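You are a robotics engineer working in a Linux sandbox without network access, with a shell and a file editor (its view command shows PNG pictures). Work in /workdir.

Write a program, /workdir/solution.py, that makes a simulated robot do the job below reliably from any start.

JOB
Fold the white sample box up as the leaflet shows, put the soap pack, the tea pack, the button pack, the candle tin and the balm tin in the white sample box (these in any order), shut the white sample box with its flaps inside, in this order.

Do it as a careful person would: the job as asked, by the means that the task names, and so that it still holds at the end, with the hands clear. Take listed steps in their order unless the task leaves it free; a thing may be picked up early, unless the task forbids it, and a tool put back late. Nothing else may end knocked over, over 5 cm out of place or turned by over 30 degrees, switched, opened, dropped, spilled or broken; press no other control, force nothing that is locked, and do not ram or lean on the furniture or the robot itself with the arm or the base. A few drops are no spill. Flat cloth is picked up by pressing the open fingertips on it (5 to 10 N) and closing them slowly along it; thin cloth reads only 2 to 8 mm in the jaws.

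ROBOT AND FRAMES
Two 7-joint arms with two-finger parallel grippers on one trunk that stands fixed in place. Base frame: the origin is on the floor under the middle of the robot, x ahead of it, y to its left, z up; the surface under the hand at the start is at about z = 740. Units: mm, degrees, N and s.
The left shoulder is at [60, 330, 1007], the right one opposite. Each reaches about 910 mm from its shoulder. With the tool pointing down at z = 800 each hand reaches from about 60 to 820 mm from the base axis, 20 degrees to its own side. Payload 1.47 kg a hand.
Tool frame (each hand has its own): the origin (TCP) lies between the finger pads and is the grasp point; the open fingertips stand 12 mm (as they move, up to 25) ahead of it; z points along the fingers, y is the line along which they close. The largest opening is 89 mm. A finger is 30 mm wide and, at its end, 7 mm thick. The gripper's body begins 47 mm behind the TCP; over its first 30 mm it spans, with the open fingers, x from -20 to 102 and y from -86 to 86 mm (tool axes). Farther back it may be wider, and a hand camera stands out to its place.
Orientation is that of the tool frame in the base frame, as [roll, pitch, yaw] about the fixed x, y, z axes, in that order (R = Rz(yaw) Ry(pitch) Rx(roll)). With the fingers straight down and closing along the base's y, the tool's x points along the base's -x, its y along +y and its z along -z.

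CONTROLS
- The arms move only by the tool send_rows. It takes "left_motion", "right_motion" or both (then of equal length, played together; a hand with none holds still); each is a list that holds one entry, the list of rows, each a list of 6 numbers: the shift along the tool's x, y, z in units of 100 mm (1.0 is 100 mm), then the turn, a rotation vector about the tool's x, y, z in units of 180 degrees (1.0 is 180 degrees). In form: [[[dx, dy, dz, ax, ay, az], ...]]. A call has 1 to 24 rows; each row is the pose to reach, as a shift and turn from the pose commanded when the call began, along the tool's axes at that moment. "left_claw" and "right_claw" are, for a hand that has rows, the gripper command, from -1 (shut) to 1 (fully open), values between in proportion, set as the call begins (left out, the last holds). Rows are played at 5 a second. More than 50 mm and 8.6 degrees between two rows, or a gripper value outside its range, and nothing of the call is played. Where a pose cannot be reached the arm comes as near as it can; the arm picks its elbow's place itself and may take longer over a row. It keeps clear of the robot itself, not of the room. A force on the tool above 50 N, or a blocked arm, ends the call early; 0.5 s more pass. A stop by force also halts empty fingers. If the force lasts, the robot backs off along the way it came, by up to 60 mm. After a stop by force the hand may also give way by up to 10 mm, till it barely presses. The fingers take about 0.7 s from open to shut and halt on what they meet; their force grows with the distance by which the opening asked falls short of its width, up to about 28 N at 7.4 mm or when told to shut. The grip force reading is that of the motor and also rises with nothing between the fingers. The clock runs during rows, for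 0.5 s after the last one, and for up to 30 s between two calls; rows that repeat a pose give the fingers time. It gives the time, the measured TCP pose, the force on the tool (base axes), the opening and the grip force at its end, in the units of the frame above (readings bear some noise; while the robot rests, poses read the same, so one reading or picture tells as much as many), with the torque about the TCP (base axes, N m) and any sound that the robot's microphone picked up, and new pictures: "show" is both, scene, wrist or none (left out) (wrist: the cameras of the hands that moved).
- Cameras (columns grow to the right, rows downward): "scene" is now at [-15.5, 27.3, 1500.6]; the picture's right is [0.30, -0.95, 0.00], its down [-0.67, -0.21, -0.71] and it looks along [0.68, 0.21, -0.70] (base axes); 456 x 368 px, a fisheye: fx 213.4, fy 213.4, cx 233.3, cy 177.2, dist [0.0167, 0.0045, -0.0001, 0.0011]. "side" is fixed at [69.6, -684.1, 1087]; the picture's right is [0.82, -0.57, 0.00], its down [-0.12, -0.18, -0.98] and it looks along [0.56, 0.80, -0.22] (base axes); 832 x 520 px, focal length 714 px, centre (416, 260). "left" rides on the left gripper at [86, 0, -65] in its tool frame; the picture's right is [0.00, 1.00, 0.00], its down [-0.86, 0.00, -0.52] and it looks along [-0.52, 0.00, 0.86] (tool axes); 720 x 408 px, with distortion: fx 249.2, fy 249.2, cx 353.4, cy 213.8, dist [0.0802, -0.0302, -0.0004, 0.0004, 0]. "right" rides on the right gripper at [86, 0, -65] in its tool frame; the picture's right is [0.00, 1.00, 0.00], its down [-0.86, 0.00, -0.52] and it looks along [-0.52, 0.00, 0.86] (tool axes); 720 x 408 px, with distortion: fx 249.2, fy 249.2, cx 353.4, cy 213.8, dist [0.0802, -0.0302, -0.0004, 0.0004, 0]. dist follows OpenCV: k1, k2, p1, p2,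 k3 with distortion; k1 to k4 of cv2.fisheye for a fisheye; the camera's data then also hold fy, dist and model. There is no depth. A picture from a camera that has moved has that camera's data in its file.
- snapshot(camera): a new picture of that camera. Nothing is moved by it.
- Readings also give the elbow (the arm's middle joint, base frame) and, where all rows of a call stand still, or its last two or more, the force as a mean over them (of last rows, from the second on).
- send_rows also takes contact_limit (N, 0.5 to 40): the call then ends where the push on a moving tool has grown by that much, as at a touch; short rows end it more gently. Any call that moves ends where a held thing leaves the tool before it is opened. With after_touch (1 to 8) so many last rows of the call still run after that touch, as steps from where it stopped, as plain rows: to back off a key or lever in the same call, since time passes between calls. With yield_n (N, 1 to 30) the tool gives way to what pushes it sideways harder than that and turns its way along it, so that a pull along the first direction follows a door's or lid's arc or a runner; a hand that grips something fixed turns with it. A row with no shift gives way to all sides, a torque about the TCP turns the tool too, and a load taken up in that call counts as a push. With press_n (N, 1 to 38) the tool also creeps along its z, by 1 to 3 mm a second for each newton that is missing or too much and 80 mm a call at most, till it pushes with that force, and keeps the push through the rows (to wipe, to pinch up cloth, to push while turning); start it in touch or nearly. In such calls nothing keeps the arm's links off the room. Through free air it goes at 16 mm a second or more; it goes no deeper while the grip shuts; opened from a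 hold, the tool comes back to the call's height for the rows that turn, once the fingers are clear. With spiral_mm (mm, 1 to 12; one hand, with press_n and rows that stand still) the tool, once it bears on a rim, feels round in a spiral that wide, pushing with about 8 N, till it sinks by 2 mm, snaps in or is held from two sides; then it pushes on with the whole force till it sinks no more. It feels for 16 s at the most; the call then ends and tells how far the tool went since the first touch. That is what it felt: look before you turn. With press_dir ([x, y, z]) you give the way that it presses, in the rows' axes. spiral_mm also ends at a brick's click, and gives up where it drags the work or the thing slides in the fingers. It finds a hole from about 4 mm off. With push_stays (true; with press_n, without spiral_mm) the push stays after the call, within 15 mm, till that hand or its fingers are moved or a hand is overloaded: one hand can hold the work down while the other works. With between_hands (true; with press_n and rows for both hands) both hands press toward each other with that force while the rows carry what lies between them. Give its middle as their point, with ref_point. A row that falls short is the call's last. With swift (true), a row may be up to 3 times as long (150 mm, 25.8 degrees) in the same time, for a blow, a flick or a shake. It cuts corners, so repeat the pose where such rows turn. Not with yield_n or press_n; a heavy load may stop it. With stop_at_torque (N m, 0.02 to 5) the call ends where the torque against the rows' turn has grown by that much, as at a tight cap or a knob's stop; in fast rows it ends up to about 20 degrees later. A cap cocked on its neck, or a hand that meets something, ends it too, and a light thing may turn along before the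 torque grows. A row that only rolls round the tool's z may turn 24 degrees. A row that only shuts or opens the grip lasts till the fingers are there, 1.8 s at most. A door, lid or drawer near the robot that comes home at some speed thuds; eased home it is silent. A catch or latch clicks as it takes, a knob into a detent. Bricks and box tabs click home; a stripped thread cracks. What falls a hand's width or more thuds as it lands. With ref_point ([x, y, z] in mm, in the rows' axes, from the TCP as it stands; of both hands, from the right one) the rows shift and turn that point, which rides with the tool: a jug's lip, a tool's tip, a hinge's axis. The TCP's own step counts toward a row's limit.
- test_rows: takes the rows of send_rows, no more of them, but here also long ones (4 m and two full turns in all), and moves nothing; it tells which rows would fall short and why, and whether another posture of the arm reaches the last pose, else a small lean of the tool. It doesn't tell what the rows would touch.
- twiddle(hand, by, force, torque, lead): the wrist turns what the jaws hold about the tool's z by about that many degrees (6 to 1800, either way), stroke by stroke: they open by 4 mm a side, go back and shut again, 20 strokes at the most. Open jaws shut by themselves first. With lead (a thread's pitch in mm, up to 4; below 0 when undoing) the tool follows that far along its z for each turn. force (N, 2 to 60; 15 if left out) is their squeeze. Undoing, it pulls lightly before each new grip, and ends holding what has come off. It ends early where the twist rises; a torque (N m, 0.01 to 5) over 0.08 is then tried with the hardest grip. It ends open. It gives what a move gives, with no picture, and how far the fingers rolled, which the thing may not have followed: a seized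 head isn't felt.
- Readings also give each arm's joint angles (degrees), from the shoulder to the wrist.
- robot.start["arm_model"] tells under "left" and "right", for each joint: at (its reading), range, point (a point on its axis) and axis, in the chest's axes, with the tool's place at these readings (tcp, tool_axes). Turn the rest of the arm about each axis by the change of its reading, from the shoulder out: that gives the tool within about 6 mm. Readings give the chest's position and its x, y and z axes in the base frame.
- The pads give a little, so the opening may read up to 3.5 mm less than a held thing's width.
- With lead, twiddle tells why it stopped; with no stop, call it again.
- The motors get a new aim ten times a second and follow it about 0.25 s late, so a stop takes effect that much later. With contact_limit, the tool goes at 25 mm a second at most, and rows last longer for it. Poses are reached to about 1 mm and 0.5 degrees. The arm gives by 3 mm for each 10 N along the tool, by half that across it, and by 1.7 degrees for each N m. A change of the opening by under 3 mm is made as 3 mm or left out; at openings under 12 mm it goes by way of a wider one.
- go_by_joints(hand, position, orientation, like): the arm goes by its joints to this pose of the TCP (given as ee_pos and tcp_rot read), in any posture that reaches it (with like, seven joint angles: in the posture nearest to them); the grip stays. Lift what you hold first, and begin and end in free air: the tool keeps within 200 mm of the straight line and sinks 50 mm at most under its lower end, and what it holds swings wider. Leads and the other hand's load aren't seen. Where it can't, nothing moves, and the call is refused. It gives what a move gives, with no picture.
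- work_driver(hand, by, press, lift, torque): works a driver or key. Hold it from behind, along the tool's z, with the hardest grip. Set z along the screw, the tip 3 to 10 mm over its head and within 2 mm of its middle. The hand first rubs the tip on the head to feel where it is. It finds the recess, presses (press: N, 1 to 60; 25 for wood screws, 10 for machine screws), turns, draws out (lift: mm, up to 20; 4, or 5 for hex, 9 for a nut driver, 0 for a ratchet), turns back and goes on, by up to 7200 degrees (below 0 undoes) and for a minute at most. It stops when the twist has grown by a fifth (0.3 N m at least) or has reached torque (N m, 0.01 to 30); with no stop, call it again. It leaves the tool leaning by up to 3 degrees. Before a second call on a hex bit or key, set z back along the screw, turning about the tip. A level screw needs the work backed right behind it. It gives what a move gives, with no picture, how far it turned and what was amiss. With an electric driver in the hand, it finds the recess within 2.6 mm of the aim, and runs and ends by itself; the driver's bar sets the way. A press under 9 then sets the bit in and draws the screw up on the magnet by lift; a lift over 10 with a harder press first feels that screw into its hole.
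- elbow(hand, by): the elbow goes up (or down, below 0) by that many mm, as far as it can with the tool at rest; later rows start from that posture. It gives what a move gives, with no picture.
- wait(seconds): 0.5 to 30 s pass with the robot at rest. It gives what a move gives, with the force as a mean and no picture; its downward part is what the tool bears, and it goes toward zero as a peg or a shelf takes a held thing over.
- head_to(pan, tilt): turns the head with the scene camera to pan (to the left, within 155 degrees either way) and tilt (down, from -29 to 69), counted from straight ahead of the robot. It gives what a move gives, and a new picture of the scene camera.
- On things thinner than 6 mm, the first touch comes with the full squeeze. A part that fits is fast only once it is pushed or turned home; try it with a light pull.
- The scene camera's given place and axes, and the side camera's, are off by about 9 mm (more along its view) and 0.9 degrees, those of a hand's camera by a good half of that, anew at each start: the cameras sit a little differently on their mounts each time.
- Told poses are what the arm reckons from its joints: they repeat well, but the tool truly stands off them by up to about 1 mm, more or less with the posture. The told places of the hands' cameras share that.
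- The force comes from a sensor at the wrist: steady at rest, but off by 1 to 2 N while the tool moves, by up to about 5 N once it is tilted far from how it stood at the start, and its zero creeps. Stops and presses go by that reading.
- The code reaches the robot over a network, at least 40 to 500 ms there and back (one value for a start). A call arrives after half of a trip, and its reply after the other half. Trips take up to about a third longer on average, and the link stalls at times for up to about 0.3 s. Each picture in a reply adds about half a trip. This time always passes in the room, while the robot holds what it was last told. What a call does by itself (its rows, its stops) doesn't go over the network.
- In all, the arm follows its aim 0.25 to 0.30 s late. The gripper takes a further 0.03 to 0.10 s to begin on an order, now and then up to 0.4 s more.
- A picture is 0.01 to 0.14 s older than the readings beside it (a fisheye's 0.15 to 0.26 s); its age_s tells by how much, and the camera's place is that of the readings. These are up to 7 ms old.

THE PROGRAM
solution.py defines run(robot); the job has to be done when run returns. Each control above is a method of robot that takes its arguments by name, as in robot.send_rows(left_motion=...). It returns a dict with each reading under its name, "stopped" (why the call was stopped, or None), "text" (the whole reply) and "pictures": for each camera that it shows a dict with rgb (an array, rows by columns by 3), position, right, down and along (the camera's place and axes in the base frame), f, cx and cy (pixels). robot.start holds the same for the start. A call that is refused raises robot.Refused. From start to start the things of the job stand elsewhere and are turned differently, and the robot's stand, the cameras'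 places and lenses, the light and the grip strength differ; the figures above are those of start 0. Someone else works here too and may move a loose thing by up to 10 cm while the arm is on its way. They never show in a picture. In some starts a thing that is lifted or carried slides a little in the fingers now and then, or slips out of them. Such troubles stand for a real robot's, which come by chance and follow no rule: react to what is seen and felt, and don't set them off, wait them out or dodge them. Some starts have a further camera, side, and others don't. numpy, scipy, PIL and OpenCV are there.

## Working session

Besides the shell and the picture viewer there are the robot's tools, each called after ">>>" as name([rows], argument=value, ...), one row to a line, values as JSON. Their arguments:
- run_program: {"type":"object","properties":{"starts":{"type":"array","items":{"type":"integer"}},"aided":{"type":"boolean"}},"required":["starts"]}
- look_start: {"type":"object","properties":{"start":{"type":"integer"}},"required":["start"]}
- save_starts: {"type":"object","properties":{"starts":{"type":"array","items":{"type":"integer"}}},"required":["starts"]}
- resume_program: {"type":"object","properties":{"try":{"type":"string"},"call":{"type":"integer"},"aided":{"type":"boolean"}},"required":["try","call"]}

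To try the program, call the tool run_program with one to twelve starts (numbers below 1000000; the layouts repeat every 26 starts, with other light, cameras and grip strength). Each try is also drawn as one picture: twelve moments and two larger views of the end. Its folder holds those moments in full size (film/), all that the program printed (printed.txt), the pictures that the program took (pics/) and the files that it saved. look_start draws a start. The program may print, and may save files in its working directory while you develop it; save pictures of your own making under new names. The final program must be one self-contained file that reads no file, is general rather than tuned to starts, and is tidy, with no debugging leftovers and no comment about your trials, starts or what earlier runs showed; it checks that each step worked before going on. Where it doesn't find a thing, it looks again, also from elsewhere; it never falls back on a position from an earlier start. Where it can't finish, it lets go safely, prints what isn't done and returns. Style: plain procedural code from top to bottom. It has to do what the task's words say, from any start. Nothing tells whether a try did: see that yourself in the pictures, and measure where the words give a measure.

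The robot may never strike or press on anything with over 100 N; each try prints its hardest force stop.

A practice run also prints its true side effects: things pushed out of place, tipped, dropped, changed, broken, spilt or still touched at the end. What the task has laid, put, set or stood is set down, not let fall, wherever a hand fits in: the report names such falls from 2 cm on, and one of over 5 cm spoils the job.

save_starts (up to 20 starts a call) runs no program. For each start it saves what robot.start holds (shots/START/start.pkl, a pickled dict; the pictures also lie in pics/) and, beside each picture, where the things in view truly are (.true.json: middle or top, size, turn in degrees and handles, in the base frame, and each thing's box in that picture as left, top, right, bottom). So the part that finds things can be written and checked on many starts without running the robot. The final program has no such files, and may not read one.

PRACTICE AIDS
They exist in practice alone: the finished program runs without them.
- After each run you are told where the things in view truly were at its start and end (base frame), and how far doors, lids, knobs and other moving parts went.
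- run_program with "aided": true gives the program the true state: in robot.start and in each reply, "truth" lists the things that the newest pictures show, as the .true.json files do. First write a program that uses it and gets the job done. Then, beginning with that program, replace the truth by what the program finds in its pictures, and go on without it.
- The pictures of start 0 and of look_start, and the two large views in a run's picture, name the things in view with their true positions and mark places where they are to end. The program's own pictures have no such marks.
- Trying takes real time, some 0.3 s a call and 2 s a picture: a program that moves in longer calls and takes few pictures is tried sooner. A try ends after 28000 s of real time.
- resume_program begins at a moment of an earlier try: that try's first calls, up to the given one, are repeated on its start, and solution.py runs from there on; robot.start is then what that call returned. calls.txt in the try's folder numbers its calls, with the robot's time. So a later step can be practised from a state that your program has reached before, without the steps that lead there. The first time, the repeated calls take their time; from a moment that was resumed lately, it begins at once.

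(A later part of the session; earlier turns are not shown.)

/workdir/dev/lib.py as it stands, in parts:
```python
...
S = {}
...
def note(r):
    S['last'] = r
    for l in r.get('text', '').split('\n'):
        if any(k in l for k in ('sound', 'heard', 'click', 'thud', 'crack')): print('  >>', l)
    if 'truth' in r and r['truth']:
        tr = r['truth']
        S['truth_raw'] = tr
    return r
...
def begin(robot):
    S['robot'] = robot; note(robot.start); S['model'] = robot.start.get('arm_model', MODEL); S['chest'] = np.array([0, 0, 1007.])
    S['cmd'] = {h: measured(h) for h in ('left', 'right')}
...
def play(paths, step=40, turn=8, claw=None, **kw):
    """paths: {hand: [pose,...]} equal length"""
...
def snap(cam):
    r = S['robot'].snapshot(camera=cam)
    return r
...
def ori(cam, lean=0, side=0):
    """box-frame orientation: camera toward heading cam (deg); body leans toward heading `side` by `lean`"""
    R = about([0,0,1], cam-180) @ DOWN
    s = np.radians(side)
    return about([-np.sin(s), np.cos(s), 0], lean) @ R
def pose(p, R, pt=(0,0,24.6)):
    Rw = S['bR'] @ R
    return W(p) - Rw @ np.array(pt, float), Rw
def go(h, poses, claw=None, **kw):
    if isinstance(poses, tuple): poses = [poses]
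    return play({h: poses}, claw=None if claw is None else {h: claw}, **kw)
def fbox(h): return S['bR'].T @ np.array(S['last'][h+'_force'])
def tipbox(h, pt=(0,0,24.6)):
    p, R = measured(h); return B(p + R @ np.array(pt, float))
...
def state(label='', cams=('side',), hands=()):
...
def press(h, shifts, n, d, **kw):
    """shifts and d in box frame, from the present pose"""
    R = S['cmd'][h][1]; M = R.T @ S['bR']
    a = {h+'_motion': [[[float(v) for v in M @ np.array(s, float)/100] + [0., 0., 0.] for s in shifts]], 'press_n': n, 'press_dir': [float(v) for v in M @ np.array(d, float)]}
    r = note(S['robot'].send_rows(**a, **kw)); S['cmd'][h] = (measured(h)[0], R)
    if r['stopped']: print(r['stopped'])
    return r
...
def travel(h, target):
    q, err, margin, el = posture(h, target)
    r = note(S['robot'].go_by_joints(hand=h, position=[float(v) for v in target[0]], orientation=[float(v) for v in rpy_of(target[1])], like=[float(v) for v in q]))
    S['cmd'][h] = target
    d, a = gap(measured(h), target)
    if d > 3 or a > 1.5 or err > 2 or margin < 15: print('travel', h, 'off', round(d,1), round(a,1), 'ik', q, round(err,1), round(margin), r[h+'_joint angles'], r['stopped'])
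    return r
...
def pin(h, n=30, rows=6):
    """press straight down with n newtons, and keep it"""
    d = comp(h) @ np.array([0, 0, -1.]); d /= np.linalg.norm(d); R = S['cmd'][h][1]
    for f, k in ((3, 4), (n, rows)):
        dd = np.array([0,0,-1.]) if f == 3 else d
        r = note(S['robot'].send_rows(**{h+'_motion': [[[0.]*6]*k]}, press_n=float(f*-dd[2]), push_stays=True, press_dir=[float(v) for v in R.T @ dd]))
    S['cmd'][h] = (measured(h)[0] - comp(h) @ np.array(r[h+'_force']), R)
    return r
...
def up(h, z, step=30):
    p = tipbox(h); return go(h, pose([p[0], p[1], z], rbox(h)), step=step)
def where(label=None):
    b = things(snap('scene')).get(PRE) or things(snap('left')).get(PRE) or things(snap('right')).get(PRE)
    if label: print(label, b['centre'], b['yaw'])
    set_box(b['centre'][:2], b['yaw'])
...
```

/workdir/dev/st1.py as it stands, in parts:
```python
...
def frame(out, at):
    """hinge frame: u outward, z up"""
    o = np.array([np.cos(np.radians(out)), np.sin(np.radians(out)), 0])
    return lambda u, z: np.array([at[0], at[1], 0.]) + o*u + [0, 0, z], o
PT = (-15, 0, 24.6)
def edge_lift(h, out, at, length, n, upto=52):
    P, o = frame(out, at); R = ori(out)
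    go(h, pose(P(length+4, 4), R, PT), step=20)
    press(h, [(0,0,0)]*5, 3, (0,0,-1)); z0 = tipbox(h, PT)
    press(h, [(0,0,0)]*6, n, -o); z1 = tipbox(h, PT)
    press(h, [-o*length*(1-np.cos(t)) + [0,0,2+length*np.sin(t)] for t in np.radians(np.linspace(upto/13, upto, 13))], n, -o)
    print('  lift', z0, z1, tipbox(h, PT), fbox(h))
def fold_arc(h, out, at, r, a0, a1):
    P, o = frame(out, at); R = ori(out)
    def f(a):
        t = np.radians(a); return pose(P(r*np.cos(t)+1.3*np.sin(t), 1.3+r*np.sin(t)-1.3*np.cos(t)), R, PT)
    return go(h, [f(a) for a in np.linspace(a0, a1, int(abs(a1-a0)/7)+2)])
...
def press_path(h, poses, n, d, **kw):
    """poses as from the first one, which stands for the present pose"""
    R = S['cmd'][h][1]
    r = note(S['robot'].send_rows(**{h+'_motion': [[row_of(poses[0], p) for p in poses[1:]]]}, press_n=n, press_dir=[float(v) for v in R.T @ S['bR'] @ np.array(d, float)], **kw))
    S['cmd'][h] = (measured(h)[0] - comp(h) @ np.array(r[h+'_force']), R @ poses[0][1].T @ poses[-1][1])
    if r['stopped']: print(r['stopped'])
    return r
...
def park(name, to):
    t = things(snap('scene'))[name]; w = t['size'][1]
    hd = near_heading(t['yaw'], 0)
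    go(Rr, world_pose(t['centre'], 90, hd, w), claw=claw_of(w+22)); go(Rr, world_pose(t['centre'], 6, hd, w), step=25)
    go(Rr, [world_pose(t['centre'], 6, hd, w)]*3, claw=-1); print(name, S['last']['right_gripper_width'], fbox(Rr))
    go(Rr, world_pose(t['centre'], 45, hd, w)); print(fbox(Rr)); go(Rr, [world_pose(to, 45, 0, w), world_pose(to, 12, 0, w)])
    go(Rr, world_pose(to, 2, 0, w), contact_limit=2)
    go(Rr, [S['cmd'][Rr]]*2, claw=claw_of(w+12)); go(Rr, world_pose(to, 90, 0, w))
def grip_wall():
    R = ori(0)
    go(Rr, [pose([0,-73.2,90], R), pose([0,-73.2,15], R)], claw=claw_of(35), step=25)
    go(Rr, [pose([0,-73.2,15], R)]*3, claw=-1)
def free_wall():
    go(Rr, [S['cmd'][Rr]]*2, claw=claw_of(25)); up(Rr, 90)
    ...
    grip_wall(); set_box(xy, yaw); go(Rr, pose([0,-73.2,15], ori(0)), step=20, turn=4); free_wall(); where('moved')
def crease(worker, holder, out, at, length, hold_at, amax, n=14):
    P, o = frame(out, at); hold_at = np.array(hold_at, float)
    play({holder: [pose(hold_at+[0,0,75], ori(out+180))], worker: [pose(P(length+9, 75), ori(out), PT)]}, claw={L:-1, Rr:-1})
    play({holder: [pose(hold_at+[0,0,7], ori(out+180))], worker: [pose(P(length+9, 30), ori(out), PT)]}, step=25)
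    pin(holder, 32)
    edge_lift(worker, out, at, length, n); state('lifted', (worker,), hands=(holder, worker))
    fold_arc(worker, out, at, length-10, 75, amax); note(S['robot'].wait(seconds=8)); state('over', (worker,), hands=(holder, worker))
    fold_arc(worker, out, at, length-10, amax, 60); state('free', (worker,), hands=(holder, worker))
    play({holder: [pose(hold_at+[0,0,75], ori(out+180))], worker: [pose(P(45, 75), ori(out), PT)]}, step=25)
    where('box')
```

>>> resume_program(try="027_start4", call=167, aided=true)

```text
start 4: the program ran to its end; ended at 484 s after 72 calls; force stops 0; side effects: sample box lid is still touched; sample box left dust is still touched; picture: runs/028_start4/film.png
truly, at the start (base frame, mm): white sample box middle [613.0, 259.0, 741.0], turned -2.0 degrees; soap pack middle [567.0, -116.0, 749.0], turned -28.0 degrees; white sample box inside top [613.0, 260.0, 743.0], turned -2.0 degrees; tea pack middle [455.0, -172.0, 749.0], turned 81.0 degrees; button pack middle [583.0, -210.0, 748.0], turned -110.0 degrees; candle tin middle [657.0, -116.0, 749.0], turned 23.0 degrees; balm tin middle [656.0, -7.0, 749.0], turned 13.0 degrees; white sample box left front ear middle [497.0, 159.0, 741.0], turned to -0.0 degrees (shut 90.0, open 0.0); white sample box left side middle [500.0, 262.0, 741.0], turned to -0.0 degrees (shut 90.0, open 0.0); white sample box left back ear middle [503.0, 364.0, 741.0], turned to 0.0 degrees (shut 90.0, open 0.0); white sample box front wall middle [610.0, 156.0, 741.0], turned to -0.0 degrees (shut 90.0, open 0.0); white sample box wall top middle [609.0, 126.0, 741.0], turned to -0.0 degrees (shut 90.0, open 0.0); white sample box inner wall middle [608.0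, 96.0, 741.0], turned to -0.0 degrees (shut 90.0, open 0.0); white sample box back wall middle [616.0, 362.0, 741.0], turned to -0.0 degrees (shut 90.0, open 0.0); white sample box left lid wing middle [516.0, 466.0, 741.0], turned to 0.0 degrees (shut 90.0, open 0.0)
truly, at the end (base frame, mm): white sample box middle [471.0, -110.0, 742.0], turned 0.0 degrees; soap pack middle [555.0, -213.0, 749.0], turned -9.0 degrees; white sample box inside top [471.0, -108.0, 743.0], turned 0.0 degrees; tea pack middle [381.0, -399.0, 749.0], turned 0.0 degrees; button pack middle [559.0, -399.0, 748.0], turned -180.0 degrees; candle tin middle [649.0, -349.0, 749.0], turned 0.0 degrees; balm tin middle [650.0, -269.0, 749.0], turned 0.0 degrees; white sample box left lid wing middle [398.0, 95.0, 759.0], turned to 118.4 degrees (shut 90.0, open 0.0); white sample box right lid wing middle [573.0, 95.0, 741.0], turned to 0.3 degrees (shut 90.0, open 0.0); white sample box lid middle [471.0, 91.0, 741.0], turned to 0.1 degrees (shut 90.0, open 0.0); white sample box lid flap middle [471.0, 185.0, 741.0], turned to 0.3 degrees (shut 90.0, open 0.0); white sample box back wall middle [471.0, -7.0, 741.0], turned to -0.1 degrees (shut 90.0, open 0.0); white sample box right back ear middle [528.0, -35.0, 769.0], turned to 87.2 degrees (shut 90.0, open 0.0); white sample box left back ear middle [413.0, -35.0, 769.0], turned to 87.0 degrees (shut 90.0, open 0.0); white sample box right side middle [558.0, -110.0, 768.0], turned to 88.9 degrees (shut 90.0, open 0.0); white sample box left side middle [384.0, -110.0, 768.0], turned to 88.9 degrees (shut 90.0, open 0.0)
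truly, parts that move: white sample box left front ear turns from 90 (shut) to 0 (open) degrees: -0 at the start, -0 to -0 on the way, -0 at the end; white sample box left side turns from 90 (shut) to 0 (open) degrees: -0 at the start, -0 to 91.6 on the way, 88.9 at the end; white sample box left back ear turns from 90 (shut) to 0 (open) degrees: 0 at the start, 0 to 101.5 on the way, 87 at the end; white sample box front wall turns from 90 (shut) to 0 (open) degrees: -0 at the start, -0 to 90.5 on the way, 89.5 at the end; white sample box wall top turns from 90 (shut) to 0 (open) degrees: -0 at the start, -0 to 84.6 on the way, 83.2 at the end; white sample box inner wall turns from 90 (shut) to 0 (open) degrees: -0 at the start, -0 to 110.1 on the way, 96 at the end; white sample box back wall turns from 90 (shut) to 0 (open) degrees: -0 at the start, -0.5 to 0.4 on the way, -0.1 at the end; white sample box left lid wing turns from 90 (shut) to 0 (open) degrees: 0 at the start, 0 to 118.4 on the way, 118.4 at the end
box [462.0, 107.0, 742.0] -9.0
[ -0.6 -73.4  57.4]
  >> heard: click, click
top | LS=89 RS=89 RF=91 LB=87 RB=87 FW=90 WT=84 IW=95 | box [1. 0. 1.] 0 tilt 0 ?LF,LID,LW,RW,FL r [ -0.1 -71.6  55.5] F[-0.2  0.1 28.9]
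free | LS=89 RS=89 RF=90 LB=87 RB=87 FW=90 WT=84 IW=95 | box [-2. -3.  2.] 0 tilt 0 ?LF,LID,LW,RW,FL r [ -0.8 -72.8  88.3] F[-0.5  0.1  0.4]
tea pack 43.1 [-0.2  0.1  0.6]
[-0.7  0.2  0.2]
soap pack 0.0 [-0.3  0.2  0.2]
[-0.   0.3  0.2]
button pack 35.5 [-0.3  0.2  0.4]
[-0.3  0.2  0.1]
candle tin 45.2 [-0.1 -0.   0.3]
[-0.2  0.2 -0.1]
balm tin 45.2 [-0.1  0.3  0. ]
[0.2 0.1 0.5]
box [460.0, 104.0, 742.0] -9.0
moved [470.0, -110.0, 742.0] 0.0
  lift [-132.7  215.3   -0.2] [-126.7  215.8   -0.5] [-108.1  216.1   36.5] [-7.8  0.4  3.7]
lifted | LS=89 RS=89 LB=87 RB=87 LW=52 | box [1. 0. 2.] 0 tilt 0 ?LF,RF,FW,WT,IW r [ 55.6 216.6   1.8] F[ 0.9 -1.6 30.3] l [-123.1  216.    36.7] F[-7.8  0.4  3.7]
SHORT left 15.5 1.0 [-61.1, -54.7, 92.3, 137.1, 65.7, 62.7, 168.8] ['left hand out of reach, approached as far as the arm can: row 9 (row 9: the arm would meet the other arm; short by 6.0 mm and 0.0 degrees)', 'right_still pressing with: 29.5']
```

```bash
cd /workdir/dev; tail -16 ../runs/028_start4/calls.txt | tr '\n' ';'; cat > e1.py <<'EOF'
def run(robot):
    begin(robot); where('box')
    park('soap pack', (470,-400))
    travel(L, pose([-150,215,100], ori(180))); print(S['last']['left_joint angles'])
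    crease(L, Rr, 180, (-82,215), 46, (55,215,0), 140)
    crease(Rr, L, 0, (82,215), 46, (-55,215,0), 140)
    up(L, 120); go(Rr, pose([50,100,120], ori(-90))); travel(L, pose([0,330,120], ori(90)))
    crease(L, Rr, 90, (0,272.7), 46.3, (0,145,0), 135)
    snap('side')
EOF
cat lib.py st1.py e1.py > ../solution.py
```

```text
224 453.0 s send_rows;225 454.7 s send_rows;226 457.9 s send_rows;227 459.4 s send_rows;228 461.0 s send_rows;229 461.5 s snapshot;230 465.0 s send_rows;231 467.4 s send_rows;232 469.1 s send_rows;233 471.3 s send_rows;234 472.8 s send_rows;235 474.7 s send_rows;236 476.9 s send_rows;237 480.5 s send_rows;238 480.9 s snapshot;239 483.9 s send_rows;
```

>>> resume_program(try="028_start4", call=229, aided=true)

```text
start 4: the program ran to its end; ended at 511 s after 21 calls; force stops 0; side effects: sample box lid is still touched; picture: runs/029_start4/film.png
truly, at the start (base frame, mm): white sample box middle [613.0, 259.0, 741.0], turned -2.0 degrees; soap pack middle [567.0, -116.0, 749.0], turned -28.0 degrees; white sample box inside top [613.0, 260.0, 743.0], turned -2.0 degrees; tea pack middle [455.0, -172.0, 749.0], turned 81.0 degrees; button pack middle [583.0, -210.0, 748.0], turned -110.0 degrees; candle tin middle [657.0, -116.0, 749.0], turned 23.0 degrees; balm tin middle [656.0, -7.0, 749.0], turned 13.0 degrees; white sample box left front ear middle [497.0, 159.0, 741.0], turned to -0.0 degrees (shut 90.0, open 0.0); white sample box left side middle [500.0, 262.0, 741.0], turned to -0.0 degrees (shut 90.0, open 0.0); white sample box left back ear middle [503.0, 364.0, 741.0], turned to 0.0 degrees (shut 90.0, open 0.0); white sample box front wall middle [610.0, 156.0, 741.0], turned to -0.0 degrees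 (shut 90.0, open 0.0); white sample box wall top middle [609.0, 126.0, 741.0], turned to -0.0 degrees (shut 90.0, open 0.0); white sample box inner wall middle [608.0, 96.0, 741.0], turned to -0.0 degrees (shut 90.0, open 0.0); white sample box back wall middle [616.0, 362.0, 741.0], turned to -0.0 degrees (shut 90.0, open 0.0); white sample box left lid wing middle [516.0, 466.0, 741.0], turned to 0.0 degrees (shut 90.0, open 0.0)
truly, at the end (base frame, mm): white sample box middle [466.0, -115.0, 742.0], turned -6.0 degrees; soap pack middle [556.0, -221.0, 749.0], turned 2.0 degrees; white sample box inside top [466.0, -113.0, 743.0], turned -6.0 degrees; tea pack middle [381.0, -399.0, 749.0], turned 0.0 degrees; button pack middle [559.0, -399.0, 748.0], turned -180.0 degrees; candle tin middle [649.0, -349.0, 749.0], turned 0.0 degrees; balm tin middle [650.0, -269.0, 749.0], turned 0.0 degrees; white sample box lid middle [487.0, 86.0, 741.0], turned to 0.0 degrees (shut 90.0, open 0.0); white sample box left lid wing middle [386.0, 100.0, 742.0], turned to 0.7 degrees (shut 90.0, open 0.0); white sample box right lid wing middle [589.0, 78.0, 742.0], turned to 0.7 degrees (shut 90.0, open 0.0); white sample box lid flap middle [497.0, 178.0, 741.0], turned to 0.2 degrees (shut 90.0, open 0.0); white sample box back wall middle [477.0, -12.0, 741.0], turned to -0.1 degrees (shut 90.0, open 0.0); white sample box left back ear middle [416.0, -34.0, 769.0], turned to 86.7 degrees (shut 90.0, open 0.0); white sample box right back ear middle [531.0, -46.0, 768.0], turned to 86.9 degrees (shut 90.0, open 0.0); white sample box left side middle [379.0, -105.0, 768.0], turned to 88.9 degrees (shut 90.0, open 0.0); white sample box right side middle [552.0, -124.0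, 768.0], turned to 89.1 degrees (shut 90.0, open 0.0)
truly, parts that move: white sample box left front ear turns from 90 (shut) to 0 (open) degrees: -0 at the start, -0 to 90.6 on the way, 89.6 at the end; white sample box left side turns from 90 (shut) to 0 (open) degrees: -0 at the start, -0 to 90.8 on the way, 88.9 at the end; white sample box left back ear turns from 90 (shut) to 0 (open) degrees: 0 at the start, 0 to 87.1 on the way, 86.7 at the end; white sample box front wall turns from 90 (shut) to 0 (open) degrees: -0 at the start, -0 to 90.5 on the way, 89.5 at the end; white sample box wall top turns from 90 (shut) to 0 (open) degrees: -0 at the start, -0 to 84.6 on the way, 84.3 at the end; white sample box inner wall turns from 90 (shut) to 0 (open) degrees: -0 at the start, -0 to 108.1 on the way, 94.9 at the end; white sample box back wall turns from 90 (shut) to 0 (open) degrees: -0 at the start, -0.3 to -0 on the way, -0.1 at the end; white sample box left lid wing turns from 90 (shut) to 0 (open) degrees: 0 at the start, 0 to 0.7 on the way, 0.7 at the end
box [470.0, -110.0, 742.0] 0.0
soap pack 36.5 [ 0.2 -1.  10.5]
[-0.4  0.3  0.2]
[60.0, -16.2, -19.4, 151.1, -7.6, 44.3, -133.0]
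  lift [-132.8  215.2   -0.2] [-114.7  214.6   -0.1] [-59.1 215.4  26.9] [-0.3 -0.3 -0.1]
lifted | LS=89 RS=89 LB=87 RB=87 LW=1 RW=1 | box [-4. -5.  2.] -6 tilt 0 ?LF,RF,FW,WT,IW r [ 55.6 214.9   2. ] F[-0.6 -2.5 31.9] l [-74.1 215.4  26.9] F[-0.3 -0.3 -0.1]
SHORT left 5.5 0.1 [55.0, 6.6, -20.9, 142.4, 4.6, 31.5, -149.6] ['left hand out of reach, approached as far as the arm can: row 11 (row 11: the arm would meet the other arm; short by 6.0 mm and 0.0 degrees)', 'right_still pressing with: 29.5']
```

```bash
cd /workdir/dev; python3 - <<'EOF'
s=open('st1.py').read()
i=s.index('def crease(')
s=s[:i]+'''def crease(worker, holder, out, at, length, hold_at, amax, n=14):
    P, o = frame(out, at); hold_at = np.array(hold_at, float); RH = ori(out+180, 12, out+180); ph = (15,0,24.6)
    play({holder: [pose(hold_at+[0,0,80], RH, ph)], worker: [pose(P(length+9, 75), ori(out), PT)]}, claw={L:-1, Rr:-1})
    play({holder: [pose(hold_at+[0,0,7], RH, ph)], worker: [pose(P(length+9, 30), ori(out), PT)]}, step=25)
    pin(holder, 32)
    edge_lift(worker, out, at, length, n); state('lifted', (worker,), hands=(holder, worker))
    fold_arc(worker, out, at, length-10, 75, amax); note(S['robot'].wait(seconds=8)); state('over', (worker,), hands=(holder, worker))
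    fold_arc(worker, out, at, length-10, amax, 60); state('free', (worker,), hands=(holder, worker))
    play({holder: [pose(hold_at+[0,0,80], RH, ph)], worker: [pose(P(45, 75), ori(out), PT)]}, step=25)
    where('box')
'''
open('st1.py','w').write(s)
EOF
cat > e1.py <<'EOF'
def run(robot):
    begin(robot); where('box')
    travel(L, pose([-150,215,100], ori(180))); print(S['last']['left_joint angles'])
    crease(L, Rr, 180, (-82,215), 46, (62,215,0), 140)
    crease(Rr, L, 0, (82,215), 46, (-62,215,0), 140)
    up(L, 120); go(Rr, pose([50,100,140], ori(-90))); travel(L, pose([0,330,120], ori(90)))
    crease(L, Rr, 90, (0,272.7), 46.3, (0,140,0), 135)
    snap('side')
EOF
cat lib.py st1.py e1.py > ../solution.py
```

```text
(no output)
```

>>> resume_program(try="028_start4", call=229, aided=true)

```text
start 4: the program ran to its end; ended at 593 s after 54 calls; force stops 0; side effects: none; picture: runs/030_start4/film.png
truly, at the start (base frame, mm): white sample box middle [613.0, 259.0, 741.0], turned -2.0 degrees; soap pack middle [567.0, -116.0, 749.0], turned -28.0 degrees; white sample box inside top [613.0, 260.0, 743.0], turned -2.0 degrees; tea pack middle [455.0, -172.0, 749.0], turned 81.0 degrees; button pack middle [583.0, -210.0, 748.0], turned -110.0 degrees; candle tin middle [657.0, -116.0, 749.0], turned 23.0 degrees; balm tin middle [656.0, -7.0, 749.0], turned 13.0 degrees; white sample box left front ear middle [497.0, 159.0, 741.0], turned to -0.0 degrees (shut 90.0, open 0.0); white sample box left side middle [500.0, 262.0, 741.0], turned to -0.0 degrees (shut 90.0, open 0.0); white sample box left back ear middle [503.0, 364.0, 741.0], turned to 0.0 degrees (shut 90.0, open 0.0); white sample box front wall middle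 [610.0, 156.0, 741.0], turned to -0.0 degrees (shut 90.0, open 0.0); white sample box wall top middle [609.0, 126.0, 741.0], turned to -0.0 degrees (shut 90.0, open 0.0); white sample box inner wall middle [608.0, 96.0, 741.0], turned to -0.0 degrees (shut 90.0, open 0.0); white sample box back wall middle [616.0, 362.0, 741.0], turned to -0.0 degrees (shut 90.0, open 0.0); white sample box left lid wing middle [516.0, 466.0, 741.0], turned to 0.0 degrees (shut 90.0, open 0.0)
truly, at the end (base frame, mm): white sample box middle [462.0, -115.0, 742.0], turned 1.0 degrees; soap pack middle [554.0, -215.0, 749.0], turned -5.0 degrees; white sample box inside top [462.0, -113.0, 743.0], turned 1.0 degrees; tea pack middle [381.0, -399.0, 749.0], turned 0.0 degrees; button pack middle [559.0, -399.0, 748.0], turned -180.0 degrees; candle tin middle [649.0, -349.0, 749.0], turned 0.0 degrees; balm tin middle [650.0, -269.0, 749.0], turned 0.0 degrees; white sample box lid flap middle [459.0, 162.0, 763.0], turned to 80.4 degrees (shut 90.0, open 0.0); white sample box lid middle [459.0, 87.0, 741.0], turned to 0.0 degrees (shut 90.0, open 0.0); white sample box back wall middle [461.0, -11.0, 742.0], turned to -0.0 degrees (shut 90.0, open 0.0); white sample box right back ear middle [519.0, -39.0, 769.0], turned to 87.1 degrees (shut 90.0, open 0.0); white sample box left back ear middle [403.0, -41.0, 769.0], turned to 86.9 degrees (shut 90.0, open 0.0); white sample box right lid wing middle [543.0, 91.0, 762.0], turned to 85.5 degrees (shut 90.0, open 0.0); white sample box left lid wing middle [375.0, 89.0, 762.0], turned to 83.2 degrees (shut 90.0, open 0.0); white sample box right side middle [549.0, -114.0, 768.0], turned to 88.8 degrees (shut 90.0, open 0.0);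 white sample box left side middle [375.0, -116.0, 768.0], turned to 88.8 degrees (shut 90.0, open 0.0)
truly, parts that move: white sample box left front ear turns from 90 (shut) to 0 (open) degrees: -0 at the start, -0 to 89.6 on the way, 89.6 at the end; white sample box left side turns from 90 (shut) to 0 (open) degrees: -0 at the start, -0 to 89 on the way, 88.8 at the end; white sample box left back ear turns from 90 (shut) to 0 (open) degrees: 0 at the start, 0 to 87 on the way, 86.9 at the end; white sample box front wall turns from 90 (shut) to 0 (open) degrees: -0 at the start, -0 to 89.5 on the way, 89.5 at the end; white sample box wall top turns from 90 (shut) to 0 (open) degrees: -0 at the start, -0 to 83.2 on the way, 83.1 at the end; white sample box inner wall turns from 90 (shut) to 0 (open) degrees: -0 at the start, -0 to 96.1 on the way, 96.1 at the end; white sample box back wall turns from 90 (shut) to 0 (open) degrees: -0 at the start, -0.2 to -0 on the way, -0 at the end; white sample box left lid wing turns from 90 (shut) to 0 (open) degrees: 0 at the start, 0 to 140.4 on the way, 83.2 at the end
box [470.0, -110.0, 742.0] 0.0
[59.2, -16.0, -18.6, 151.1, -7.0, 44.4, -133.9]
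  lift [-132.4  214.8   -0.2] [-127.   214.8   -0.4] [-107.9  216.7   35.9] [-10.3   4.    6.4]
lifted | LS=89 RS=89 LB=87 RB=87 LW=53 | box [1. 1. 2.] 0 tilt 0 ?LF,RF,FW,WT,IW r [ 49.4 215.7   4.3] F[ 1.1 -2.1 31. ] l [-122.9  216.7   36.1] F[-10.3   4.    6.4]
over | LS=89 RS=89 LB=87 RB=87 LW=140 | box [3. 0. 2.] 0 tilt 0 ?LF,RF,FW,WT,IW r [ 50.2 215.5   4.4] F[ 2.1 -1.8 30.8] l [-66.9 213.5  25.2] F[-2.6  0.1  1.1]
free | LS=89 RS=89 LB=87 RB=87 LW=83 | box [3. 0. 2.] 0 tilt 0 ?LF,RF,FW,WT,IW r [ 50.2 215.5   4.4] F[ 1.9 -1.7 30.6] l [-110.7  213.5   32.1] F[-0.1 -0.2 -0.1]
box [470.0, -112.0, 742.0] 1.0
  lift [132.4 214.5  -0.5] [127.2 211.9  -0.1] [101.2 212.9  36.8] [ 4.7 -0.4  2.9]
lifted | LS=89 RS=89 LB=87 RB=87 IW=96 LW=83 RW=67 | box [-4. -1.  2.] -1 tilt 0 ?LF,RF,FW,WT l [-49.6 214.8   5.1] F[-1.8  0.4 32.5] r [116.2 212.8  36.9] F[ 4.7 -0.4  2.9]
over | LS=89 RS=89 LF=90 LB=87 RB=87 LW=83 RW=144 | box [-4. -1.  2.] -1 tilt 0 ?RF,FW,WT,IW l [-49.6 214.8   5.1] F[-1.9  0.4 32.9] r [ 67.1 216.   24.1] F[ 1.9 -0.7  2.1]
free | LS=89 RS=89 LB=87 RB=87 IW=96 LW=83 RW=86 | box [-4. -1.  2.] -1 tilt 0 ?LF,RF,FW,WT l [-49.6 214.8   5.1] F[-1.9  0.1 33. ] r [112.6 216.   29.5] F[-0.3  0.6  0.6]
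box [464.0, -111.0, 742.0] 0.0
  lift [ -1.  322.9  -0.1] [  0.2 317.   -0.3] [ -0.3 294.7  36.6] [-0.9  4.6  2.2]
lifted | LS=89 RS=89 LB=87 RB=87 WT=83 IW=96 LW=83 RW=86 FL=60 | box [ 1. -1.  2.] 0 tilt 0 ?LF,RF,FW r [  0.3 153.9   4.8] F[-1.7 -0.8 32. ] l [ -0.4 309.7  36.7] F[-0.9  4.6  2.2]
over | LS=89 RS=89 LB=87 RB=87 WT=83 IW=96 LW=83 RW=86 FL=136 | box [ 1. -1.  2.] 0 tilt 0 ?LF,RF,FW r [  0.4 153.9   4.8] F[-1.7 -0.6 32.4] l [ -0.4 260.9  27.6] F[-0.5  1.3  0.3]
free | LS=89 RS=89 LB=87 RB=87 WT=83 IW=96 LW=83 RW=86 FL=80 | box [ 1. -1.  2.] 0 tilt 0 ?LF,RF,FW r [  0.4 153.9   4.8] F[-1.6 -0.8 32.7] l [ -0.2 304.4  31.2] F[-0.1 -0.4 -0.4]
box [462.0, -115.0, 742.0] 1.0
```

```bash
cd /workdir/dev; cat >> st1.py <<'EOF'
def raise_lid():
    h = L; P, o = frame(90, (0,76.5)); R = ori(90); length = 197.5; n = 7
    go(Rr, pose([0,-73.2,110], ori(-45))); grip_wall(); pin(Rr, 8)
    go(h, [pose(P(length+14, 75), R, PT), pose(P(length+14, 4), R, PT)], step=20)
    press(h, [(0,0,0)]*5, 3, (0,0,-1))
    press(h, [(0,0,0)]*8, n, -o); print(tipbox(h, PT), fbox(h))
    zs = [0, 1.5, 3, 5, 8, 11, 15, 19, 23, 27, 31, 35, 39, 43, 46, 48, 50, 50, 50]
    ls = np.clip((np.arange(len(zs))-7)/8, 0, 1)
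    press_path(h, [pose(P(np.sqrt(length**2-max(z-2,0)**2), z), ori(90, 28*l, 90), PT) for z, l in zip(zs, ls)], n, -o); state('scoop', ('left',), hands=(L,))
    R = ori(90, 28, 90)
    for a0, a1 in ((18, 50), (50, 80), (80, 97)):
        go(h, [pose(P(178*np.cos(t), 178*np.sin(t)), R, PT) for t in np.radians(np.linspace(a0, a1, 6))], step=15); state(a1, ('left',), hands=(L,))
    note(S['robot'].wait(seconds=8))
    go(h, [pose(P(178*np.cos(t), 178*np.sin(t)), R, PT) for t in np.radians(np.linspace(97, 45, 9))]+[pose(P(165, 150), R, PT)], step=20); state('free', ('left',), hands=(L,))
    free_wall(); where('box')
def shut():
    RR = ori(-90, 22, -90)
    go(Rr, [pose([0,-90,110], ori(-45)), pose([0,-64.5,80], RR, PT)], claw=-1)
    go(Rr, pose([0,-64.5,50], RR, PT), contact_limit=2); pin(Rr, 8); print('R', tipbox(Rr, PT), fbox(Rr))
    R = ori(90, 28, 90); P, o = frame(90, (0,76.5))
    go(L, [pose(P(178*np.cos(t), 178*np.sin(t)), R, PT) for t in np.radians(np.linspace(45, 95, 9))], step=20); state(95, ('left',), hands=(L,))
    def at(a, r, lean):
        t = np.radians(a); return pose([0, 76.5-r*np.sin(t)+1.3*np.cos(t), 54.5+r*np.cos(t)+1.3*np.sin(t)], ori(90, lean, 90), PT)
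    for a, r, lean in ((15, 115, 22), (30, 100, 15), (45, 85, 8), (60, 75, 0), (68, 75, 0), (73, 75, 0), (77, 75, 0)):
        go(L, at(a, r, lean), step=8); state(a, ('left',), hands=(L, Rr))
        if np.linalg.norm(fbox(L)) > 20: raise SystemExit
    go(Rr, [pose([0,-80,70], RR, PT), pose([0,-130,110], RR, PT)], step=15)
    for a, r in ((84, 80), (90, 85)):
        go(L, at(a, r, 0), step=5); state(a, ('left',), hands=(L,))
    pin(L, 15); note(S['robot'].wait(seconds=10)); state('pressed', ('left',), hands=(L,))
    up(L, 150, 10); state('free', ('left', 'right'))
    note(S['robot'].wait(seconds=20)); state('later', ('left', 'right'))
EOF
cat > e1.py <<'EOF'
def run(robot):
    begin(robot); where('box')
    raise_lid(); snap('side'); shut(); snap('side')
EOF
cat lib.py st1.py e1.py > ../solution.py; tail -1 ../runs/030_start4/calls.txt
```

```text
283 592.5 s snapshot
```

>>> resume_program(try="030_start4", call=283, aided=true)

```text
start 4: the program ran to its end; ended at 726 s after 60 calls; force stops 0; side effects: none; picture: runs/031_start4/film.png
truly, at the start (base frame, mm): white sample box middle [613.0, 259.0, 741.0], turned -2.0 degrees; soap pack middle [567.0, -116.0, 749.0], turned -28.0 degrees; white sample box inside top [613.0, 260.0, 743.0], turned -2.0 degrees; tea pack middle [455.0, -172.0, 749.0], turned 81.0 degrees; button pack middle [583.0, -210.0, 748.0], turned -110.0 degrees; candle tin middle [657.0, -116.0, 749.0], turned 23.0 degrees; balm tin middle [656.0, -7.0, 749.0], turned 13.0 degrees; white sample box left front ear middle [497.0, 159.0, 741.0], turned to -0.0 degrees (shut 90.0, open 0.0); white sample box left side middle [500.0, 262.0, 741.0], turned to -0.0 degrees (shut 90.0, open 0.0);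 white sample box left back ear middle [503.0, 364.0, 741.0], turned to 0.0 degrees (shut 90.0, open 0.0); white sample box front wall middle [610.0, 156.0, 741.0], turned to -0.0 degrees (shut 90.0, open 0.0); white sample box wall top middle [609.0, 126.0, 741.0], turned to -0.0 degrees (shut 90.0, open 0.0); white sample box inner wall middle [608.0, 96.0, 741.0], turned to -0.0 degrees (shut 90.0, open 0.0); white sample box back wall middle [616.0, 362.0, 741.0], turned to -0.0 degrees (shut 90.0, open 0.0); white sample box left lid wing middle [516.0, 466.0, 741.0], turned to 0.0 degrees (shut 90.0, open 0.0)
truly, at the end (base frame, mm): white sample box middle [460.0, -116.0, 742.0], turned 1.0 degrees; soap pack middle [555.0, -218.0, 749.0], turned 0.0 degrees; white sample box inside top [460.0, -114.0, 743.0], turned 1.0 degrees; tea pack middle [381.0, -399.0, 749.0], turned 0.0 degrees; button pack middle [559.0, -399.0, 748.0], turned -180.0 degrees; candle tin middle [649.0, -349.0, 749.0], turned 0.0 degrees; balm tin middle [650.0, -269.0, 749.0], turned 0.0 degrees; white sample box wall top middle [461.0, -190.0, 795.0], turned to 82.2 degrees (shut 90.0, open 0.0); white sample box front wall middle [461.0, -193.0, 768.0], turned to 89.5 degrees (shut 90.0, open 0.0); white sample box inner wall middle [461.0, -186.0, 769.0], turned to 97.0 degrees (shut 90.0, open 0.0); white sample box right front ear middle [519.0, -189.0, 769.0], turned to 89.6 degrees (shut 90.0, open 0.0); white sample box left front ear middle [403.0, -190.0, 769.0], turned to 89.6 degrees (shut 90.0, open 0.0); white sample box left back ear middle [401.0, -42.0, 769.0], turned to 86.8 degrees (shut 90.0, open 0.0); white sample box left side middle [373.0, -117.0, 768.0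], turned to 88.8 degrees (shut 90.0, open 0.0); white sample box right back ear middle [517.0, -40.0, 769.0], turned to 86.9 degrees (shut 90.0, open 0.0); white sample box right side middle [547.0, -115.0, 768.0], turned to 88.8 degrees (shut 90.0, open 0.0)
truly, parts that move: white sample box left front ear turns from 90 (shut) to 0 (open) degrees: -0 at the start, -0 to 89.6 on the way, 89.6 at the end; white sample box left side turns from 90 (shut) to 0 (open) degrees: -0 at the start, -0 to 89 on the way, 88.8 at the end; white sample box left back ear turns from 90 (shut) to 0 (open) degrees: 0 at the start, 0 to 87 on the way, 86.8 at the end; white sample box front wall turns from 90 (shut) to 0 (open) degrees: -0 at the start, -0 to 90 on the way, 89.5 at the end; white sample box wall top turns from 90 (shut) to 0 (open) degrees: -0 at the start, -0 to 83.4 on the way, 82.2 at the end; white sample box inner wall turns from 90 (shut) to 0 (open) degrees: -0 at the start, -0 to 97.1 on the way, 97 at the end; white sample box back wall turns from 90 (shut) to 0 (open) degrees: -0 at the start, -0.4 to -0 on the way, 0 at the end; white sample box left lid wing turns from 90 (shut) to 0 (open) degrees: 0 at the start, 0 to 140.4 on the way, 83.2 at the end
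FW=90 WT=83 IW=97 | box [-1. -1.  2.] 0 tilt 0 ?BW,LID,LW,RW,FL l [ -1.1 120.8 167.5] F[-0.4 -0.3 -0.4]
97 | LS=89 RS=89 LF=90 RF=90 LB=87 RB=87 FW=90 WT=83 IW=97 | box [-1.  0.  2.] 0 tilt 0 ?BW,LID,LW,RW,FL l [ -0.9  68.2 168.6] F[-0.2 -0.5 -0.5]
free | LS=89 RS=89 LF=90 RF=90 FW=90 WT=83 IW=97 LID=21 FL=81 | box [-2.  0.  2.] 0 tilt 0 ?LB,RB,BW,LW,RW l [ -0.1 254.8 143.4] F[-0.6 -0.4 -0.3]
box [460.0, -116.0, 742.0] 1.0
R [ -0.2 -63.6  60.6] [-1.7  0.3  9.1]
95 | LS=89 RS=89 LF=90 RF=90 LB=87 RB=87 FW=90 WT=82 IW=97 | box [0. 0. 2.] 0 tilt 0 ?BW,LID,LW,RW,FL l [ -0.8  73.4 170.9] F[-0.7 -0.3 -0.3]
15 | LS=89 RS=89 LF=90 RF=90 LB=87 RB=87 FW=90 WT=82 IW=97 | box [0. 0. 2.] 0 tilt 0 ?BW,LID,LW,RW,FL l [ -0.1  62.3 160.2] F[-0.9 -0.4 -0.1] r [ -0.  -77.7  54.9] F[-1.5  0.   9.2]
30 | LS=89 RS=89 LF=90 RF=90 LB=87 RB=87 FW=90 WT=82 IW=97 | box [0. 0. 2.] 0 tilt 0 ?BW,LID,LW,RW,FL l [  0.3  41.9 137.9] F[-0.4 -0.4 -0.3] r [  0.1 -77.7  54.9] F[-0.9  0.4  8.2]
45 | LS=89 RS=89 LF=90 RF=90 LB=87 RB=87 FW=90 WT=82 IW=97 | box [0. 0. 2.] 0 tilt 0 ?BW,LID,LW,RW,FL l [  0.1  32.3 113.7] F[-0.4 -0.5 -0.1] r [  0.1 -77.7  54.9] F[-1.1  0.4  9. ]
60 | LS=89 RS=89 LF=90 RF=90 LB=87 RB=87 FW=90 WT=82 IW=97 | box [0. 0. 2.] 0 tilt 0 ?BW,LID,LW,RW,FL l [-1.  27.  93.2] F[-0.2 -0.6 -0.1] r [  0.2 -77.8  54.9] F[-1.1  0.2  9. ]
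68 | LS=89 RS=89 LF=90 RF=90 LB=87 RB=87 FW=90 WT=82 IW=97 | box [0. 0. 2.] 0 tilt 0 ?BW,LID,LW,RW,FL l [-0.9 22.4 83.9] F[-0.2 -0.3 -0.1] r [  0.2 -77.8  54.8] F[-0.7  0.2  8.4]
73 | LS=89 RS=89 LF=90 RF=90 LB=87 RB=87 FW=90 WT=82 IW=97 | box [0. 0. 2.] 0 tilt 0 ?BW,LID,LW,RW,FL l [-0.6 19.4 78.4] F[-0.1 -0.8 -0.1] r [  0.2 -77.8  54.8] F[-0.8  0.2  8.9]
77 | LS=89 RS=89 LF=90 RF=90 LB=87 RB=87 FW=90 WT=82 IW=97 | box [0. 0. 2.] 0 tilt 0 ?BW,LID,LW,RW,FL l [-0.9 18.4 73.2] F[-0.3 -0.4 -0.2] r [  0.3 -77.8  54.8] F[-0.9  0.2  8.8]
84 | LS=89 RS=89 LF=90 RF=90 LB=87 RB=87 FW=90 WT=82 IW=97 | box [0. 0. 2.] 0 tilt 0 ?BW,LID,LW,RW,FL l [-1.2 12.1 64.2] F[-0.5 -0.6 -0.3]
90 | LS=89 RS=89 LF=90 RF=90 LB=87 RB=87 FW=90 WT=82 IW=97 | box [0. 0. 2.] 0 tilt 0 ?BW,LID,LW,RW,FL l [-1.   6.3 56.6] F[-0.4 -0.5 -0.1]
pressed | LS=89 RS=89 LF=90 LB=87 RB=87 FW=90 WT=82 IW=97 | box [0. 0. 1.] 0 tilt 0 ?RF,LID,LW,RW,FL l [-14.8  18.7   2.7] F[-0.1 -0.6  2.5]
free | LS=89 RS=89 LF=90 RF=90 LB=87 RB=87 FW=90 WT=82 IW=97 | box [0. 0. 2.] 0 tilt 0 ?BW,LID,LW,RW,FL 
later | LS=89 RS=89 LF=90 RF=90 LB=87 RB=87 FW=90 WT=82 IW=97 | box [0. 0. 2.] 0 tilt 0 ?BW,LID,LW,RW,FL
```

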